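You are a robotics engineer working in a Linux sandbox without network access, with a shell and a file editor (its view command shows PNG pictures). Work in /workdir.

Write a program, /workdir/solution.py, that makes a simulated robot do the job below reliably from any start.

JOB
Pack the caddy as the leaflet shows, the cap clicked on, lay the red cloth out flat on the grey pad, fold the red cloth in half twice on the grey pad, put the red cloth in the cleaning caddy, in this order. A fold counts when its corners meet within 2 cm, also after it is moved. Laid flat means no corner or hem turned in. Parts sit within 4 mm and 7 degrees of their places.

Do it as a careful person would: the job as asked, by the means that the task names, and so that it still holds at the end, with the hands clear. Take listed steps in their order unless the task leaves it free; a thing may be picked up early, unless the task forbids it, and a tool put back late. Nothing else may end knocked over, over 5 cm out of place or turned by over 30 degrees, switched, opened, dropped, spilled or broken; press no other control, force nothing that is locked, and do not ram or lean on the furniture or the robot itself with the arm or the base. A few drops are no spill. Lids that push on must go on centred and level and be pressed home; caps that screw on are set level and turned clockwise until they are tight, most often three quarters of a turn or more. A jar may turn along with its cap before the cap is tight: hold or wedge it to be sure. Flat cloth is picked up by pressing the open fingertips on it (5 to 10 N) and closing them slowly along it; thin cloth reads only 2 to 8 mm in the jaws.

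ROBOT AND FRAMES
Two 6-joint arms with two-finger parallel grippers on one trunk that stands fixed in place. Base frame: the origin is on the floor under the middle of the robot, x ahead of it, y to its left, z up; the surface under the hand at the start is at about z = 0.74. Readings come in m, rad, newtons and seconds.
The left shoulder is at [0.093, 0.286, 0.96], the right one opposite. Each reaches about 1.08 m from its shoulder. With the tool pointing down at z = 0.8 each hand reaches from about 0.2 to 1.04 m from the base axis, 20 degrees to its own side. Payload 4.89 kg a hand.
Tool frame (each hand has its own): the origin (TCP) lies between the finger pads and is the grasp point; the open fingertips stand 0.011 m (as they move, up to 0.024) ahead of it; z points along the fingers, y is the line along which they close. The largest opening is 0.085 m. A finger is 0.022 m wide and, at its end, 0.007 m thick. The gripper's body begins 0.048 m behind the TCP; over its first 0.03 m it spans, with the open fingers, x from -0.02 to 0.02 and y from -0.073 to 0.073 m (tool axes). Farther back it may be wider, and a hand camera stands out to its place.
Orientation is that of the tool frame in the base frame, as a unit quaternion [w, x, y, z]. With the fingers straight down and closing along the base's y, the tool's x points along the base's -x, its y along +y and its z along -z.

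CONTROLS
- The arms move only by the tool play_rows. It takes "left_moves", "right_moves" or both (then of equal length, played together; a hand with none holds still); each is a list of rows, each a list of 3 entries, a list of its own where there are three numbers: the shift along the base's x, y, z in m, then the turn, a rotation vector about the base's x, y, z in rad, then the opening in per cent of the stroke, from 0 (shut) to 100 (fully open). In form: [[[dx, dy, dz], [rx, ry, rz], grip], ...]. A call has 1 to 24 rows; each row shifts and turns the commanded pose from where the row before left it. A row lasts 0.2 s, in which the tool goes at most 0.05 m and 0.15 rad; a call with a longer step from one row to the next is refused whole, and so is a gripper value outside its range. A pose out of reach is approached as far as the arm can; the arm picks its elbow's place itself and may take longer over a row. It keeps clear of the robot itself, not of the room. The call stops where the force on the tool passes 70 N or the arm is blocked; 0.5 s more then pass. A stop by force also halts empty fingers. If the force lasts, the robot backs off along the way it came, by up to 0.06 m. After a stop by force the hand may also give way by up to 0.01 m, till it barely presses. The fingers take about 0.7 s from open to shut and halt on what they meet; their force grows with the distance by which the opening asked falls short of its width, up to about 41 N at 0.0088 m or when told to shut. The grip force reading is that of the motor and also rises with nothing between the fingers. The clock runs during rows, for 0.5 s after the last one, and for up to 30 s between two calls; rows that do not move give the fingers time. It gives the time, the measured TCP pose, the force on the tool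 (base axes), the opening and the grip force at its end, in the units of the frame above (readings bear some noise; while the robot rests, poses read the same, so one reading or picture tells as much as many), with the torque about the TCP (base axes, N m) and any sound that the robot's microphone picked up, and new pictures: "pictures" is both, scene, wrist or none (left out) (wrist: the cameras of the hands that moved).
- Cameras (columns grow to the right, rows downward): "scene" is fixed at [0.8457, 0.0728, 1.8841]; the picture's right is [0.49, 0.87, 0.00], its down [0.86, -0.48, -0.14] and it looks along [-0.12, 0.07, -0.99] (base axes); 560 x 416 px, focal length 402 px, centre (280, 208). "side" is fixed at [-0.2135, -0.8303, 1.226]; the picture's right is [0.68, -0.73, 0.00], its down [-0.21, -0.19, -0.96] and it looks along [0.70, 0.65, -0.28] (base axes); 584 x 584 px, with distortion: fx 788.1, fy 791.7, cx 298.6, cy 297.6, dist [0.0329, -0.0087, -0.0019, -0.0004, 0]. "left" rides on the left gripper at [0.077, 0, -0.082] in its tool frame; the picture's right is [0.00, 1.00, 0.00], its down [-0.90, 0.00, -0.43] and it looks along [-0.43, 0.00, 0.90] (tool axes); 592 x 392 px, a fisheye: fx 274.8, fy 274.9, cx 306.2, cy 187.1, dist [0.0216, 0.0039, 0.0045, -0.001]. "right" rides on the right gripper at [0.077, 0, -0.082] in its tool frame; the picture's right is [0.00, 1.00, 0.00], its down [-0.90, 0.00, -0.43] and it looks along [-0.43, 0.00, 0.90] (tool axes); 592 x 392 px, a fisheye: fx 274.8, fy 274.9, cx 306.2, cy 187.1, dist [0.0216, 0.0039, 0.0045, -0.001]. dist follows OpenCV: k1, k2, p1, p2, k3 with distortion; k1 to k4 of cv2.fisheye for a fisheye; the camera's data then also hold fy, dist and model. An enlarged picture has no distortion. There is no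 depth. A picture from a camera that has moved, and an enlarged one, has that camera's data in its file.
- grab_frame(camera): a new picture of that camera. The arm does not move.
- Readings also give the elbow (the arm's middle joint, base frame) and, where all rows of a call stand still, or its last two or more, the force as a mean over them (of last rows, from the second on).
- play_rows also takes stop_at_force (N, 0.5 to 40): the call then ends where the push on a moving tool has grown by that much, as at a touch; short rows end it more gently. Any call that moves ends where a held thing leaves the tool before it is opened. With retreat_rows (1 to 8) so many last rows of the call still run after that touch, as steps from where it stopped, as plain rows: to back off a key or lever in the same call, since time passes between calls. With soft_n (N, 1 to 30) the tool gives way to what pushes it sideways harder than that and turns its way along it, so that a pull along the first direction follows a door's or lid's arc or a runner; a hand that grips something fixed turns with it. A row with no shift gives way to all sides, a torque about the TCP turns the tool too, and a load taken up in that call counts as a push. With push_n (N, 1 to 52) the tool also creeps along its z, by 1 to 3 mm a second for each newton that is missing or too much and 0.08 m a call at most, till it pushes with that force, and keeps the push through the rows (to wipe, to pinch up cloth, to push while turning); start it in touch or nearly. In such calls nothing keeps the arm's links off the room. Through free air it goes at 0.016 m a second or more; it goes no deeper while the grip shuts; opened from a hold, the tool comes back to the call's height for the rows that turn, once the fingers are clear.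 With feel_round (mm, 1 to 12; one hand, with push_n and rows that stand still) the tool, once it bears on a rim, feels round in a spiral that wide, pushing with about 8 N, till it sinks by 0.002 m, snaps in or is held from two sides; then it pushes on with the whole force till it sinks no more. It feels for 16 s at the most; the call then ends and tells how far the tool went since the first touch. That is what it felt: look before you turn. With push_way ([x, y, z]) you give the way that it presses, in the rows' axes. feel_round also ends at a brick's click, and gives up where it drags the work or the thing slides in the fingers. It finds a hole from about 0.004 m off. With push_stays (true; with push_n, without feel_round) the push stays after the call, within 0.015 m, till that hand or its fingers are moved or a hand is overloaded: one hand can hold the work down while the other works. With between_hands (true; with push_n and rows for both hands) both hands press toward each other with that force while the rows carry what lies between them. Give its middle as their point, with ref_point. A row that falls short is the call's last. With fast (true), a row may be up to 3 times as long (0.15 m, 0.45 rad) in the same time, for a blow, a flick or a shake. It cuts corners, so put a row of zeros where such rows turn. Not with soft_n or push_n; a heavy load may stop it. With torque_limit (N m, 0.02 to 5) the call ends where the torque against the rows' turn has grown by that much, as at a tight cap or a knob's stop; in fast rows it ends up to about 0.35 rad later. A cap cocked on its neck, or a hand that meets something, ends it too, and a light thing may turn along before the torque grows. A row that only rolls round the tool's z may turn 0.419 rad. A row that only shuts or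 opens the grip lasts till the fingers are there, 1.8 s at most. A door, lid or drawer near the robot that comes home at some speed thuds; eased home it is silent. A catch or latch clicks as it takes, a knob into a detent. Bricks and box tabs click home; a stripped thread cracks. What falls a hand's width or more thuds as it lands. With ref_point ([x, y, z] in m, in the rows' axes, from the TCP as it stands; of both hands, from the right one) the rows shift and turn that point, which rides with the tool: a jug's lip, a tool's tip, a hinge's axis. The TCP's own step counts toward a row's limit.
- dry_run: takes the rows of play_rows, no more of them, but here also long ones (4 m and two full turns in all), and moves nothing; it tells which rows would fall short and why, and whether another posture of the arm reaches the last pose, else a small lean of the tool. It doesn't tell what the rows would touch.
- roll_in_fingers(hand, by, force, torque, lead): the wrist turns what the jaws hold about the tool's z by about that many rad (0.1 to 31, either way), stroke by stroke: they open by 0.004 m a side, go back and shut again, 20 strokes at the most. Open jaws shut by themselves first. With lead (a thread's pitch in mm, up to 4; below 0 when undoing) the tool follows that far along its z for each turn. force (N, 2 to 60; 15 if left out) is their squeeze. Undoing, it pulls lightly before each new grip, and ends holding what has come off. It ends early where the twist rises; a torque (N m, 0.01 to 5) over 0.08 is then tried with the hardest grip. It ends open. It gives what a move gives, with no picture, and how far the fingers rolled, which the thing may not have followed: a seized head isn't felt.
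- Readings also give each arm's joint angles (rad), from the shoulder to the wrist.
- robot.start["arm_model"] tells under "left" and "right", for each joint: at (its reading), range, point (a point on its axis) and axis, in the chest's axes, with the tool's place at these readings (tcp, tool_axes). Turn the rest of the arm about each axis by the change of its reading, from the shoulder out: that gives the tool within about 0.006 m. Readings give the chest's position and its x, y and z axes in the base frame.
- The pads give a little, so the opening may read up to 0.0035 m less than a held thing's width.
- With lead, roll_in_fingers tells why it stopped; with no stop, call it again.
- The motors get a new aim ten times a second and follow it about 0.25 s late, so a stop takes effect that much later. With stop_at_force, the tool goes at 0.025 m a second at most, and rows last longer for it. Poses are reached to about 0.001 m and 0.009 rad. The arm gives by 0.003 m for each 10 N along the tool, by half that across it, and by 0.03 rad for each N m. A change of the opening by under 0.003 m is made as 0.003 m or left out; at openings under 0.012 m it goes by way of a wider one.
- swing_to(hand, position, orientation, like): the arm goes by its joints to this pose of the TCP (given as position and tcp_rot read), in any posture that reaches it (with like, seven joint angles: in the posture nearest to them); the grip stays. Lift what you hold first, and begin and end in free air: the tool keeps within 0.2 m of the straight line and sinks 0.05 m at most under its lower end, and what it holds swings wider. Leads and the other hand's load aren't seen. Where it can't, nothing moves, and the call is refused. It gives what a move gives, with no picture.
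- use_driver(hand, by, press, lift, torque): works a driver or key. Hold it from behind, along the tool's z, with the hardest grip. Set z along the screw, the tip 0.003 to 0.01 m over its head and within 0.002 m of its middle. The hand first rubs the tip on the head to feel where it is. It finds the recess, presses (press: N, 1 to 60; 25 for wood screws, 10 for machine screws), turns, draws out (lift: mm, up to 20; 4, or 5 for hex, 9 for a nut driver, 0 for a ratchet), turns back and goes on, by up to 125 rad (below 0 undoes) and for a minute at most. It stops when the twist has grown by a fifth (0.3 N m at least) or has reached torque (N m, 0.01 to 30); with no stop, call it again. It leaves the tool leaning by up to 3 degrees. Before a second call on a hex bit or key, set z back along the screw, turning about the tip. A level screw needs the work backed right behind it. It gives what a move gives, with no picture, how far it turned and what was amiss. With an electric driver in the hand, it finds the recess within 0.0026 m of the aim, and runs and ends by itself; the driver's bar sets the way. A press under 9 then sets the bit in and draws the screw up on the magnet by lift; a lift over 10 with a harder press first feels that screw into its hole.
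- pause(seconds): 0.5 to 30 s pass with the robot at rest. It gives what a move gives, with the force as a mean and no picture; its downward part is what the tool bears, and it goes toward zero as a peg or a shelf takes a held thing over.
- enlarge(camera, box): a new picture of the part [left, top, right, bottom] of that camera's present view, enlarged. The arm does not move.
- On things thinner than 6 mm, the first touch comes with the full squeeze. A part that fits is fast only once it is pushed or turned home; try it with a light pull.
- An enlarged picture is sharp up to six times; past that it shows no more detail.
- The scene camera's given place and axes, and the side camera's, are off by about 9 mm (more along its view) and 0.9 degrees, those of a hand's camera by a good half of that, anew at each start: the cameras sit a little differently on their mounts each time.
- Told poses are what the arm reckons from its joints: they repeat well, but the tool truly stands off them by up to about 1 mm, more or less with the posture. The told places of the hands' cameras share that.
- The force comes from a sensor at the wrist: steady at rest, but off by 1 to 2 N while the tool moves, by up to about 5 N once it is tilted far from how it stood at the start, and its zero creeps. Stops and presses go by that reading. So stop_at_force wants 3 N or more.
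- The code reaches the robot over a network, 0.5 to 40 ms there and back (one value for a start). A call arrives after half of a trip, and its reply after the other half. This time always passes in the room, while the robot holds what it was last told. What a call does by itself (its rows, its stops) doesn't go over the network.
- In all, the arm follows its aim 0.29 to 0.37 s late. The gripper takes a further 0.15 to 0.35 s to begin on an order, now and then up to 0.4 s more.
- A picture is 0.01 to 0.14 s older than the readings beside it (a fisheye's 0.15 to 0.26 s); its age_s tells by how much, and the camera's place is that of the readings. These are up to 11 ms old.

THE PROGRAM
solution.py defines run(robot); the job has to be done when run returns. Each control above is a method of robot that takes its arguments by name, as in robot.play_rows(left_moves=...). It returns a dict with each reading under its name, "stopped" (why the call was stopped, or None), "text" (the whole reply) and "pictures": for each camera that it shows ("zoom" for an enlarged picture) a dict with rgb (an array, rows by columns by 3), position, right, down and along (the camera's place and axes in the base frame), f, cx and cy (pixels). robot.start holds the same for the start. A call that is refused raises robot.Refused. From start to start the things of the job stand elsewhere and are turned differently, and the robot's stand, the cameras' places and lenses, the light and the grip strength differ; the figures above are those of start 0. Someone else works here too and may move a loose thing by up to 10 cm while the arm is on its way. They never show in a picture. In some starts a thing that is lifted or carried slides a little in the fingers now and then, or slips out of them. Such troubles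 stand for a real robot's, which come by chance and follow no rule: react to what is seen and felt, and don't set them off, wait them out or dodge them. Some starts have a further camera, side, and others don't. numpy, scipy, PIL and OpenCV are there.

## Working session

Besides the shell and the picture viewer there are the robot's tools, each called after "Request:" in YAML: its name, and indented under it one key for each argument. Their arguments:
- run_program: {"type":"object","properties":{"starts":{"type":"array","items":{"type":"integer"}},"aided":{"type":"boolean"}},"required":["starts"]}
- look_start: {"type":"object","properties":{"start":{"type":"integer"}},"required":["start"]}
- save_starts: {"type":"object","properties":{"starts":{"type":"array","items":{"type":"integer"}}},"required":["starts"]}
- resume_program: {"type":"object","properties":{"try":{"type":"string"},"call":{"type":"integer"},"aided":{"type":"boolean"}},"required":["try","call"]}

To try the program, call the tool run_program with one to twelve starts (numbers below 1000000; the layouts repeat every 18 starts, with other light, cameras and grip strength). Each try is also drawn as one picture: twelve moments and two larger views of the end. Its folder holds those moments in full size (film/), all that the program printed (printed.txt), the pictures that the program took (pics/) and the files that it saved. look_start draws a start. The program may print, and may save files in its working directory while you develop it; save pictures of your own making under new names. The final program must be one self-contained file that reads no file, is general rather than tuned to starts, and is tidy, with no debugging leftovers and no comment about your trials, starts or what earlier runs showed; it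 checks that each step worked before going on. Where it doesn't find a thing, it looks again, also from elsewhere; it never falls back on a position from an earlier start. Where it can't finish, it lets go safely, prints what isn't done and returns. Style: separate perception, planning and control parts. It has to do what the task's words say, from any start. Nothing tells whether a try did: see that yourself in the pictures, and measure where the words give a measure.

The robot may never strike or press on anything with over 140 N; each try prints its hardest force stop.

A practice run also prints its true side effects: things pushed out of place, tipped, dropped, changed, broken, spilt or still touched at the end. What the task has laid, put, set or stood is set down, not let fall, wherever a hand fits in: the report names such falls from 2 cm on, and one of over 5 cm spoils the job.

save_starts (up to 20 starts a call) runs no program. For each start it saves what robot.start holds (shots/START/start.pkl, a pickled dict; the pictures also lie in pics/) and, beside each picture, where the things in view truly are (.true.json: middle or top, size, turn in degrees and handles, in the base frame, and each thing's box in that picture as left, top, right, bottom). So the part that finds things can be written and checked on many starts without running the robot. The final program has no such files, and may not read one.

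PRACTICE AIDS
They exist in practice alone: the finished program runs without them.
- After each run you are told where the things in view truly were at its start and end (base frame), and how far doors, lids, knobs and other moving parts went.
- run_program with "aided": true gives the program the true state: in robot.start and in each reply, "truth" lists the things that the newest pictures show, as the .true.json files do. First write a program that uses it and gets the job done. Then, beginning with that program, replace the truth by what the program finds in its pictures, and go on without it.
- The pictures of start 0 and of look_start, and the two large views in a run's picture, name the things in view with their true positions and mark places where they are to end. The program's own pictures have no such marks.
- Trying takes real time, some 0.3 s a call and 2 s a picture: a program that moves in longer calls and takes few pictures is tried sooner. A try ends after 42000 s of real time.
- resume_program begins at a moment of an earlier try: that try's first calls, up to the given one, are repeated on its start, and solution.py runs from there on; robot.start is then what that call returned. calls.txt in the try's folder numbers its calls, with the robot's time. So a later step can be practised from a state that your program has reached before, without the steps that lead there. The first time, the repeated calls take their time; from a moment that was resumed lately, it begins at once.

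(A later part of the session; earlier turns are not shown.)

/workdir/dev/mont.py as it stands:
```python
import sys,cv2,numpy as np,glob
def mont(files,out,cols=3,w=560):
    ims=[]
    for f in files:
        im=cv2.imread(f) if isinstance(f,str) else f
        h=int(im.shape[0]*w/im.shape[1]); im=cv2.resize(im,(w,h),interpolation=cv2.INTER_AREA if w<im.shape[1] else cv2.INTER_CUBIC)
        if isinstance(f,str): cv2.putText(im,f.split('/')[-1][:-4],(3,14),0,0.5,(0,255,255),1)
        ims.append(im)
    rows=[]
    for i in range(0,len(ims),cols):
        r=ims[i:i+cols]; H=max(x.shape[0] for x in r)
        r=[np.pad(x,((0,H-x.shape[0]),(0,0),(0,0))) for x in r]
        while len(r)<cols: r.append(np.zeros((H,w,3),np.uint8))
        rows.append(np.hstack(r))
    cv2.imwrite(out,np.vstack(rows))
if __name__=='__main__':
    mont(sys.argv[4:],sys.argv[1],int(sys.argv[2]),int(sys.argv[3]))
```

View /workdir/v/a.png

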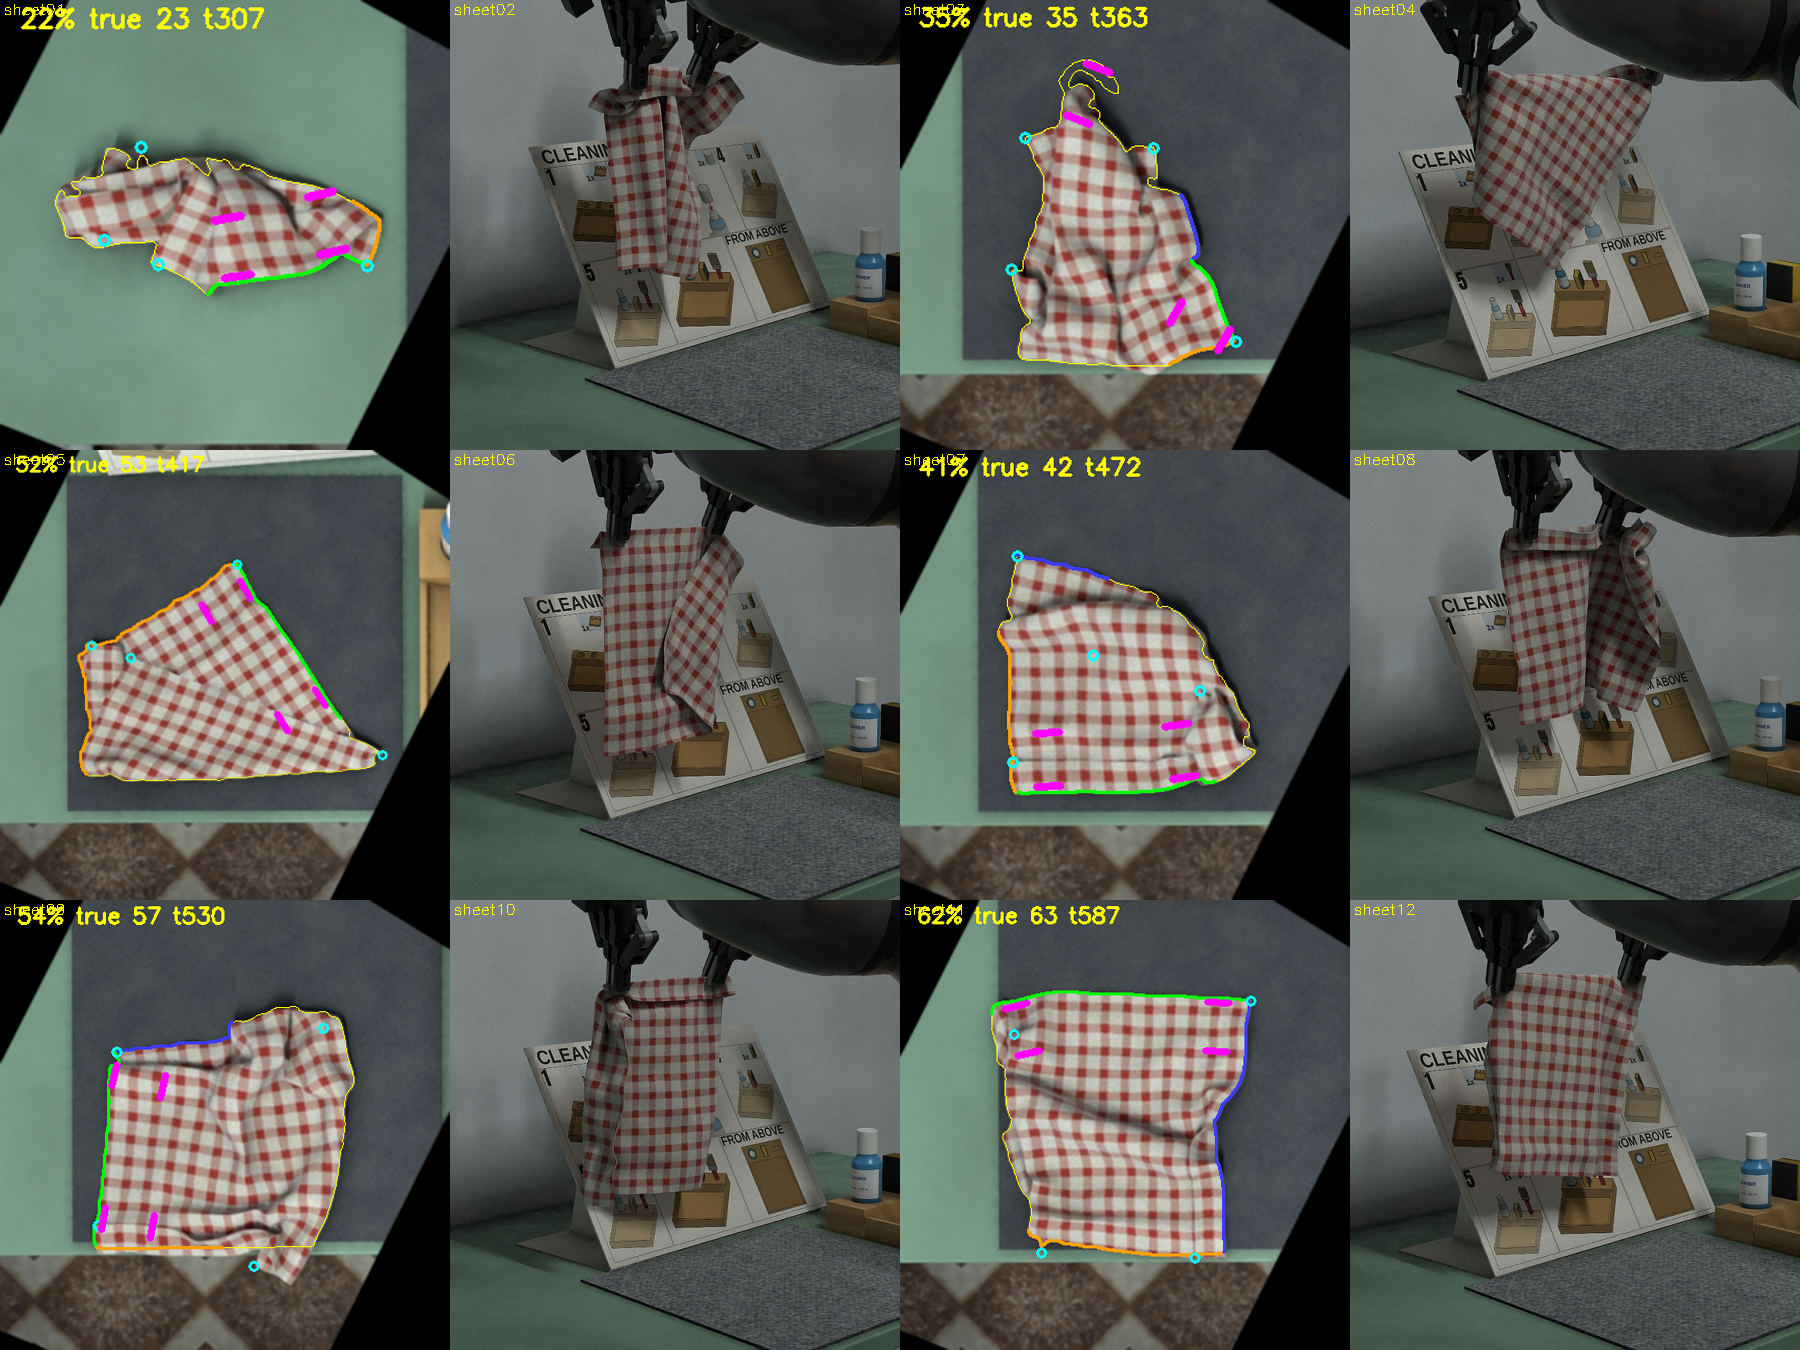

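```bash
cd /workdir/runs; grep "extent .* True" -A22 043_start37/log.txt | grep -E "extent|SHEET|QUAD| 7  l" | cut -c1-200; grep -A1 "^overview" 043_start37/log.txt | grep SHEET | cut -c1-60 | tr '\n' ';' | sed 's/\[\[[^;]*;/; /g'
```

```text
  extent 0.116 True
    t552.9 7  l [ 0.5583 -0.0067  0.7707] gap 2.9 gf 5 F [ 0.  -0.2 -0.1] r [ 0.5597 -0.242   0.7709] gap 2.9 gf 6 F [ 0.7 -0.2 -0.6]  
SHEET 5  area 0.683 true 0.74 [[583, 24, 664], [585, -266, 651], [793, -284, 745], [803, 7, 746]] hems ['291/284', '292/274', '211/196', '199/195'] t565 real 1336
  QUAD [[797, -284], [806, 5], [597, 20], [597, -273]] len [289. 209. 294. 200.] blunt [3. 1. 2. 1.] dents [3. 2. 1. 2.] bulge 4
SHEET 6  area 1.002 true 0.99 [[630, 18, 745], [626, -276, 745], [924, -285, 745], [927, 8, 746]] hems ['301/287', '298/285', '298/276', '294/275'] t596 real 1417
  QUAD [[926, -284], [928, 6], [632, 20], [628, -278]] len [290. 296. 297. 298.] blunt [1. 0. 3. 2.] dents [2. 2. 1. 1.] bulge 3
  extent 0.119 True
    t1002.9 7  l [ 0.558  -0.0167  0.7703] gap 2.9 gf 4 F [-0.2 -0.3  0.5] r [ 0.5602 -0.2384  0.7701] gap 2.9 gf 6 F [ 0.6  0.1 -0.9]  
SHEET 18  area 0.672 true 0.72 [[793, 21, 748], [797, -265, 748], [588, -270, 658], [585, 22, 659]] hems ['293/274', '290/266', '203/188', '203/178'] t1016 real 3311
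  QUAD [[798, -267], [800, 21], [597, 22], [597, -270]] len [288. 203. 292. 202.] blunt [2. 3. 1. 2.] dents [3. 2. 1. 2.] bulge 2
SHEET 19  area 0.995 true 0.99 [[920, 10, 748], [926, -277, 748], [631, -285, 745], [629, 10, 745]] hems ['297/284', '297/277', '297/276', '295/274'] t1046 real 3381
  extent 0.106 True
    t1307.0 7  l [0.5623 0.0012 0.7705] gap 2.3 gf 36 F [ 0.1 -1.   0.5] r [ 0.5565 -0.2317  0.7698] gap 2.9 gf 9 F [ 0.8 -0.2  0.1]  
SHEET 27  area 0.601 true 0.67 [[583, -242, 621], [731, -247, 745], [798, 3, 753], [578, 40, 664]] hems ['234/206', '207/185', '290/124', '117/103'] t1319 real 4422
  QUAD [[760, -275], [807, 3], [596, 31], [596, -262]] len [282. 212. 293. 164.] blunt [33.  6.  1.  3.] dents [24.  5.  1. 24.] bulge 4
SHEET 28  area 0.977 true 0.98 [[626, -285, 745], [893, -247, 745], [919, 11, 753], [627, 7, 745]] hems ['296/283', '295/274', '254/242', '239/227'] t1347 real 4489
  QUAD [[925, -276], [925, 11], [629, 8], [629, -289]] len [287. 296. 297. 296.] blunt [34.  2.  2.  2.] dents [24.  1.  2. 24.] bulge 2
  extent 0.115 True
    t1394.1 7  l [ 0.5588 -0.0145  0.7706] gap 2.3 gf 7 F [-0.1  0.4  0.9] r [ 0.5589 -0.205   0.7708] gap 2.3 gf 6 F [ 1.3 -0.1 -0.5]  
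SHEET 30  area 0.719 true 0.77 [[588, 11, 667], [574, -257, 705], [809, -281, 752], [810, 11, 745]] hems ['292/269', '276/269', '217/196', '219/171'] t1406 real 4707
  QUAD [[812, -281], [814, 10], [597, 12], [597, -278]] len [292. 217. 290. 215.] blunt [ 1.  3.  1. 13.] dents [ 2.  2. 10. 10.] bulge 2
SHEET 31  area 0.980 true 0.97 [[629, 10, 748], [644, -266, 755], [925, -283, 753], [925, 10, 745]] hems ['300/288', '292/269', '281/239', '194/183'] t1436 real 4774
  QUAD [[928, -287], [928, 9], [632, 12], [634, -278]] len [296. 296. 290. 294.] blunt [ 5.  2.  2. 18.] dents [ 4.  3. 13. 13.] bulge 2
  extent 0.111 True
    t1484.0 7  l [ 0.5574 -0.0159  0.77  ] gap 2.3 gf 7 F [ 0.5 -0.4 -1. ] r [ 0.5603 -0.2293  0.77  ] gap 2.9 gf 7 F [ 1.2  0.4 -0.1]  
SHEET 33  area 0.688 true 0.75 [[584, 7, 665], [584, -272, 659], [793, -296, 751], [805, -4, 745]] hems ['290/287', '292/270', '212/201', '200/192'] t1499 real 4994
  QUAD [[796, -295], [809, -5], [597, 5], [597, -288]] len [291. 212. 292. 199.] blunt [1. 3. 1. 1.] dents [2. 2. 1. 2.] bulge 1
SHEET 34  area 0.996 true 0.99 [[628, 9, 745], [640, -275, 755], [925, -282, 752], [924, 10, 745]] hems ['300/289', '305/274', '280/271', '292/269'] t1528 real 5063
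  QUAD [[928, -283], [927, 10], [630, 11], [634, -285]] len [293. 297. 296. 295.] blunt [ 2.  2.  2. 12.] dents [2. 3. 9. 8.] bulge 2
  extent 0.119 True
    t1573.8 7  l [ 0.5584 -0.015   0.7706] gap 2.3 gf 5 F [ 0.  -0.1 -0.3] r [ 0.5587 -0.2305  0.7705] gap 2.3 gf 3 F [ 1.8 -0.1 -0.1]  
SHEET 36  area 0.729 true 0.76 [[592, 14, 667], [589, -270, 673], [810, -280, 751], [810, 13, 745]] hems ['293/275', '292/271', '216/197', '217/196'] t1586 real 5249
  QUAD [[813, -279], [814, 13], [597, 15], [597, -280]] len [291. 217. 295. 216.] blunt [1. 2. 1. 2.] dents [1. 2. 1. 2.] bulge 1
SHEET 37  area 1.001 true 0.98 [[629, 11, 745], [639, -274, 755], [925, -283, 752], [925, 11, 745]] hems ['300/289', '282/273', '283/272', '294/270'] t1618 real 5320
  QUAD [[928, -283], [928, 10], [631, 13], [632, -284]] len [293. 297. 297. 296.] blunt [ 1.  3.  2. 13.] dents [2. 3. 9. 9.] bulge 2
  extent 0.121 True
    t1666.0 7  l [ 0.5586 -0.014   0.7707] gap 2.3 gf 6 F [ 0.2 -1.   0.1] r [ 0.5595 -0.2325  0.7704] gap 2.0 gf 36 F [ 0.5 -0.5  0.1]  
SHEET 39  area 0.734 true 0.77 [[810, 33, 745], [590, 20, 673], [582, -260, 670], [811, -262, 745]] hems ['300/288', '292/277', '219/215', '215/179'] t1678 real 5527
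  QUAD [[813, -263], [815, 32], [597, 31], [597, -264]] len [295. 218. 294. 216.] blunt [2. 2. 2. 1.] dents [3. 1. 1. 1.] bulge 2
SHEET 40  area 0.999 true 0.98 [[924, 14, 745], [637, 3, 755], [631, -280, 753], [925, -280, 745]] hems ['300/286', '287/278', '293/272', '279/267'] t1707 real 5590
  QUAD [[926, -282], [928, 13], [629, 13], [633, -283]] len [295. 298. 296. 293.] blunt [ 3.  1. 11.  4.] dents [2. 7. 8. 3.] bulge 2
  extent 0.128 True
    t1759.0 7  l [ 0.5594 -0.0165  0.7705] gap 2.3 gf 6 F [ 0.7 -0.2 -0.2] r [ 0.558  -0.2427  0.7709] gap 2.3 gf 7 F [ 0.8 -0.5  0.8]  
SHEET 42  area 0.732 true 0.77 [[810, -279, 745], [802, 8, 755], [590, 15, 667], [585, -270, 667]] hems ['292/282', '291/268', '217/211', '220/180'] t1771 real 5885
  QUAD [[812, -282], [815, 14], [597, 17], [597, -275]] len [296. 218. 292. 215.] blunt [2. 9. 1. 1.] dents [6. 6. 1. 1.] bulge 2
SHEET 43  area 1.008 true 0.99 [[927, -282, 745], [915, 4, 755], [627, 11, 751], [630, -281, 746]] hems ['300/288', '292/280', '300/275', '295/273'] t1799 real 5971
  QUAD [[929, -285], [927, 12], [628, 11], [632, -283]] len [297. 299. 294. 297.] blunt [1. 9. 3. 3.] dents [6. 5. 3. 2.] bulge 1
SHEET 1  area 0.244 true 0.25 ; SHEET 3  area 0.811 true 0.81 ; SHEET 5  area 0.683 true 0.74 ; SHEET 6  area 1.002 true 0.99 ; SHEET 7  area 0.508 true 0.52 ; SHEET 8  area 0.248 true 0.26 ; SHEET 10  area 0.341 true 0.36 ; SHEET 12  area 0.227 true 0.24 ; SHEET 14  area 0.230 true 0.24 ; SHEET 16  area 0.563 true 0.57 ; SHEET 18  area 0.672 true 0.72 ; SHEET 19  area 0.995 true 0.99 ; SHEET 20  area 0.505 true 0.51 ; SHEET 21  area 0.285 true 0.29 ; SHEET 22  area 0.285 true 0.29 ; SHEET 23  area 0.389 true 0.4 ; SHEET 25  area 0.506 true 0.57 ; SHEET 27  area 0.601 true 0.67 ; SHEET 28  area 0.977 true 0.98 ; SHEET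 30  area 0.719 true 0.77 ; SHEET 31  area 0.980 true 0.97 ; SHEET 33  area 0.688 true 0.75 ; SHEET 34  area 0.996 true 0.99 ; SHEET 36  area 0.729 true 0.76 ; SHEET 37  area 1.001 true 0.98 ; SHEET 39  area 0.734 true 0.77 ; SHEET 40  area 0.999 true 0.98 ; SHEET 42  area 0.732 true 0.77 ; SHEET 43  area 1.008 true 0.99 ; SHEET 44  area 0.509 true 0.51 ; 
```

```bash
cd /workdir/runs; python3 - <<'E'
import cv2,re,glob
out=[]
def crop(p):
    im=cv2.imread(p); h,w=im.shape[:2]; return cv2.resize(im[90:330,160:400],(600,600),interpolation=cv2.INTER_CUBIC)
cv2.imwrite('/workdir/v/c0.png',crop('043_start38/pics/388_scene.png'))
cv2.imwrite('/workdir/v/c1.png',cv2.imread('043_start38/pics/395_scene.png'))
E
grep -n "" 043_start37/calls.txt | awk '$0 ~ /grab_frame/' | sed -n 8,22p | cut -c1-120; ls 043_start38/film; python3 ../dev/mont.py ../v/a.png 3 600 ../v/c0.png ../v/c1.png 043_start38/pics/385_zoom.png
```

```text
25:25 39.0 s grab_frame
28:28 42.7 s grab_frame
36:36 58.0 s grab_frame
54:54 82.9 s grab_frame
55:55 83.0 s grab_frame
69:69 105.2 s grab_frame
105:105 171.3 s grab_frame
150:150 228.7 s grab_frame
196:196 309.6 s grab_frame
239:239 405.2 s grab_frame
271:271 447.3 s grab_frame
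285:285 482.8 s grab_frame
289:289 489.4 s grab_frame
296:296 504.8 s grab_frame
313:313 550.7 s grab_frame
00_0s.png
01_67s.png
02_158s.png
03_293s.png
04_472s.png
05_587s.png
06_685s.png
07_688s.png
08_691s.png
09_693s.png
10_695s.png
11_697s.png
```

View /workdir/v/a.png

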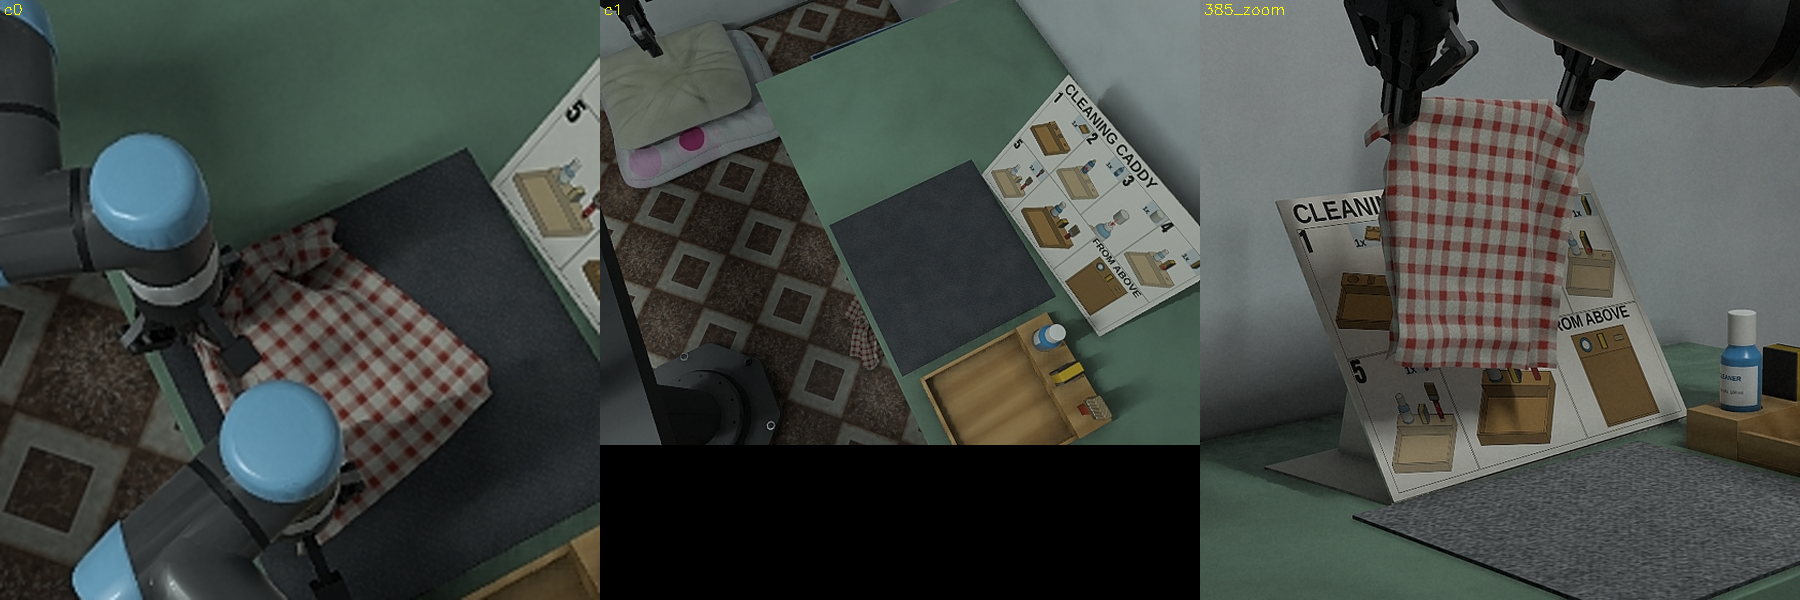

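```bash
cd /workdir/runs; grep -hE "SHEET|QUAD|FOLD|STOWED|SHOT|PINCHED" 045_start9/log.txt 044_start9/log.txt | cut -c1-190; sed -n 1,125p ../dev/src/50_kin.py | grep -nE "def |^class |^[A-Z_]+ ?=" ; cat ../dev/fake2.py; cat ../dev/ed.py
```

```text
SHEET 1  area 1.007 true 0.99 [[922, 113, 753], [924, -179, 745], [630, -182, 750], [627, 111, 749]] hems ['300/288', '299/287', '296/273', '294/272'] t467 real 10
  QUAD [[925, -178], [925, 114], [627, 111], [627, -186]] len [292. 298. 298. 298.] blunt [2. 1. 1. 6.] dents [1. 1. 4. 4.] bulge 2
  PINCHED ['l gap 2.9 gf 4', 'r gap 2.3 gf 21']
  SHOT down 0.5 [[647, 128, 745], [566, -157, 722], [565, -157, 730], [648, 126, 749]] 0.762 ['l gap 2.9 gf 4', 'r gap 2.3 gf 21']
SHEET 2  area 0.479 true 0.51 [[647, 128, 745], [566, -157, 723], [565, -156, 730], [648, 126, 749]] hems ['264/243', '193/166', '149/136', '110/73'] t525 real 401
  QUAD [[696, -201], [788, 82], [641, 130], [564, -157]] len [298. 154. 297. 139.] blunt [ 4.  1.  6. 26.] dents [19.  6. 21. 21.] bulge 4
FOLD 1 pairs 01 297 12 7 23 295 30 5 02 296 13 296
  PINCHED ['l gap 2.3 gf 21']
  SHOT clamp 0.51 [[647, 128, 745], [562, -157, 743], [563, -157, 744], [648, 126, 749]] 0.762 ['l gap 2.3 gf 21', 'r gap 2.3 gf 21']
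  SHOT mid 0.28 [[643, 124, 745], [600, -14, 892], [601, -13, 889], [644, 122, 749]] 0.895 ['l gap 2.3 gf 20', 'r gap 2.3 gf 21']
SHEET 3  area 0.234 true 0.28 [[643, 124, 745], [600, -14, 892], [601, -13, 889], [644, 122, 749]] hems ['149/137', '124/82', '100/65', '149/27'] t541 real 546
  QUAD [[752, -39], [790, 94], [637, 125], [620, -27]] len [138. 157. 153. 132.] blunt [1. 3. 6. 1.] dents [ 4.  5. 21.  1.] bulge 8
  SHOT over 0.26 [[642, 121, 745], [643, 132, 766], [641, 127, 766], [643, 119, 748]] 0.768 ['l gap 2.3 gf 21', 'r gap 2.9 gf 21']
  SHOT off 0.26 [[641, 121, 745], [643, 132, 766], [641, 127, 766], [642, 119, 749]] 0.768 ['l gap 2.3 gf 21', 'r gap 21.6 gf 0']
SHEET 4  area 0.256 true 0.27 [[641, 121, 745], [634, 131, 750], [637, 130, 745], [642, 120, 747]] hems ['148/124', '145/115', '143/109'] t565 real 666
  QUAD [[761, -36], [790, 109], [632, 132], [617, -12]] len [147. 159. 145. 146.] blunt [ 1. 12.  3.  1.] dents [11. 10.  3.  1.] bulge 2
FOLD 2 its sides measure [147, 159, 145, 146] mm pairs 01 13 12 6 23 11 30 2 02 10 13 14
  SHOT shoved 0.26 [[583, 109, 729], [566, 118, 736], [571, 119, 732], [576, 107, 738]] 0.764 ['l gap 70.4 gf 1', 'r gap 21.6 gf 0']
SHEET 5  area 0.214 true 0.27 [[583, 109, 729], [566, 118, 737], [571, 119, 732], [576, 107, 738]] hems ['146/127', '120/88', '122/87'] t586 real 717
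  QUAD [[711, -34], [718, 116], [589, 120], [590, -27]] len [150. 130. 147. 121.] blunt [ 2. 10.  2.  1.] dents [9. 8. 1. 1.] bulge 2
  PINCHED ['r gap 4.3 gf 21']
  SHOT clamp 0.27 [[575, 108, 739], [563, 118, 750], [567, 120, 744], [575, 107, 745]] 0.762 ['l gap 70.0 gf 0', 'r gap 4.3 gf 21']
  SHOT up 0.08 [[668, 103, 897], [680, 112, 909], [673, 115, 905], [671, 103, 896]] 0.909 ['l gap 70.0 gf 0', 'r gap 4.3 gf 20']
  SHOT ferry 0.08 [[679, -209, 903], [666, -193, 913], [664, -209, 909], [677, -205, 900]] 0.913 ['l gap 70.0 gf 0', 'r gap 4.3 gf 21']
  SHOT down 0.25 [[680, -410, 759], [668, -414, 774], [665, -415, 766], [679, -409, 759]] 0.774 ['l gap 70.0 gf 0', 'r gap 5.6 gf 21']
SHEET 6  area 0.269 true 0.27 [[682, -417, 747], [670, -425, 752], [666, -423, 747], [679, -415, 749]] hems ['153/138', '148/129', '143/116', '86/28'] t628 real 957
  QUAD [[817, -415], [806, -265], [652, -270], [667, -428]] len [150. 154. 159. 150.] blunt [ 2.  3. 12.  4.] dents [ 1. 10.  9.  3.] bulge 1
  SHOT stowed 0.27 [[682, -417, 747], [670, -425, 752], [666, -423, 747], [679, -415, 749]] 0.768 ['l gap 70.0 gf 0', 'r gap 22.3 gf 0']
STOWED pairs 01 15 12 7 23 15 30 4 02 17 13 14
SHEET 1  area 1.006 true 0.99 [[922, 113, 753], [924, -179, 745], [630, -182, 750], [627, 111, 749]] hems ['300/289', '298/287', '295/273', '295/273'] t467 real 1108
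  QUAD [[925, -178], [925, 114], [627, 111], [627, -186]] len [292. 298. 298. 298.] blunt [2. 0. 1. 6.] dents [2. 1. 4. 4.] bulge 2
  PINCHED ['l gap 2.3 gf 21', 'r gap 2.3 gf 20']
  SHOT down 0.5 [[649, 128, 745], [566, -155, 722], [565, -155, 729], [650, 127, 749]] 0.763 ['l gap 2.3 gf 21', 'r gap 2.3 gf 21']
SHEET 2  area 0.478 true 0.51 [[649, 128, 745], [566, -155, 722], [565, -155, 729], [649, 127, 749]] hems ['258/231', '189/164', '150/138', '110/73'] t522 real 1422
  QUAD [[695, -200], [788, 82], [641, 131], [563, -155]] len [297. 155. 296. 139.] blunt [ 4.  1.  7. 27.] dents [18.  6. 22. 22.] bulge 4
FOLD 1 pairs 01 296 12 7 23 295 30 4 02 296 13 295
  PINCHED ['l gap 2.3 gf 21']
  SHOT clamp 0.51 [[649, 128, 745], [563, -156, 743], [562, -156, 744], [649, 127, 749]] 0.763 ['l gap 2.3 gf 21', 'r gap 2.3 gf 21']
  SHOT mid 0.27 [[643, 118, 745], [602, -12, 905], [602, -11, 902], [644, 117, 749]] 0.912 ['l gap 2.3 gf 21', 'r gap 2.3 gf 21']
  SHOT late 0.25 [[644, 120, 745], [631, 77, 853], [629, 75, 850], [645, 119, 749]] 0.854 ['l gap 2.3 gf 21', 'r gap 2.3 gf 21']
  SHOT over 0.26 [[642, 116, 745], [645, 134, 762], [643, 128, 762], [643, 114, 745]] 0.766 ['l gap 2.9 gf 20', 'r gap 2.9 gf 21']
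SHEET 3  area 0.258 true 0.27 [[634, 117, 745], [636, 135, 749], [649, 138, 745], [635, 116, 747]] hems ['153/130', '148/124', '147/103', '66/39'] t561 real 1695
  QUAD [[762, -34], [782, 111], [636, 140], [615, -15]] len [146. 150. 156. 148.] blunt [2. 2. 5. 2.] dents [3. 4. 4. 2.] bulge 2
FOLD 2 None pairs 01 19 12 14 23 26 30 2 02 26 13 19
5:def finger_reach(gap):
11:def hand_balls(gap):
27:def placed_balls(tool, gap):
32:def ball_gap(a, b):
39:class ArmModel:
42:    def __init__(self, model, chest):
54:    def wrist(self, pose):
65:    def posture(self, pose):
71:    def roll(self, pose):
74:    def reaches(self, pose, spare=0.012):
78:    def balls(self, pose, gap):
95:    def rolled(self, point, along, roll):
101:    def drawn_in(self, pose, least=0.0):
113:    def outward(self, point):
118:    def easy_pose(self, point, yaw=None, least=0.0, spare=0.02):
"""dry test of folds and stow on the layouts"""
import sys
args=sys.argv[1:]; sys.argv=sys.argv[:1]
from fake import *
import math,traceback
def Q(m,a,b,yaw=0):
    q=t_cloth.Q(m,a,b,yaw); S=s.Sheet.__new__(s.Sheet); c=q.corners; S.outline=np.vstack([np.linspace(c[i],c[(i+1)%4],100) for i in range(4)]); S.depth=lambda p: np.ones(len(p)); S.share=a*b/.296**2; q.blunt=np.zeros(4); q.sheet=S; S.quad=q; S.end=lambda c,o,w: s.Pose(c,s.turn(s.UP*s.bearing(w))); q.flaw=lambda f:None; return q
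s.Quad=lambda sh:sh.quad; s.tipshot=lambda *a:0; s.inspected=lambda *a:0
for n in map(int,args):
    R,room,T=t_cloth.setup(n); r2=s.Room(); r2.pad=s.Pose(room.pad.p); r2.caddy=s.Pose(room.caddy.p); r2.packed=set(s.PARTS); r2.leaflet=room.leaflet; r2.outline=np.array([[-1,0,room.pad.p[0]-0.19]]); r2.brink=0.19
    bot=Bot(pickle.load(open(f'/workdir/shots/{n}/start.pkl','rb'))); rig=s.Rig(bot,r2); rig.move(s.PARKING); s.Survey(rig,r2).touch_brink()
    cur=[None]
    class Sv:
        track_caddy=staticmethod(lambda b: None)
        cloth_round=staticmethod(lambda *a: cur[0].sheet)
        @staticmethod
        def cloth(): rig.park(); return cur[0].sheet
    f=s.Folder(rig,r2,Sv); f.planner=s.ClothPlanner(rig.arms,r2)
    keeper=s.HANDS[int(r2.pad.p[1]<-0.02)]; sd=s.SIDES[keeper]; t0=bot.r['time_s']
    try:
        spine,way=f.fold_once(Q(r2.pad.p+[0,0,.002],.296,.296),keeper); side=sd*np.cross(s.UP,way)
        m=spine.p-0.131*side-0.058*way; cur[0]=Q(m,.148,.296,s.bearing(way))
        ck=f.check_fold; f.check_fold=lambda k:None; so=f.slip_off
        def slip(h,r):
            print('   end tilts',{k:s.Hold.of(rig.pose(k)).tilt.round(2).tolist() for k in h},'roll',[round(rig.arms[k].roll(rig.pose(k)),2) for k in h]); so(h,r)
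        f.slip_off=slip
        f.fold_again(keeper,spine,way); cur[0]=Q(m-0.074*side,.148,.148,s.bearing(way)); rig.park()
        if hasattr(f,'shove'):
            f.slip_off=so; exec(open('/workdir/dev/fake_stow.py').read())
        print(n,r2.pad.p.round(3),keeper,'ok %.0f s'%(bot.r['time_s']-t0))
    except s.Trouble as e:
        print(n,r2.pad.p.round(3),keeper,'TROUBLE',e,[(x.name,x.line[:60]) for x in traceback.extract_tb(e.__traceback__)][1:4])
def sub(f,a,b):
    f='/workdir/dev/src/'+f if '/' not in f else f
    s=open(f).read(); assert s.count(a)==1,(f,a,s.count(a)); open(f,'w').write(s.replace(a,b))
def between(f,a,b,new):
    f='/workdir/dev/src/'+f if '/' not in f else f
    s=open(f).read(); i=s.index(a); j=s.index(b,i+1) if b else len(s); open(f,'w').write(s[:i]+new+s[j:])
```

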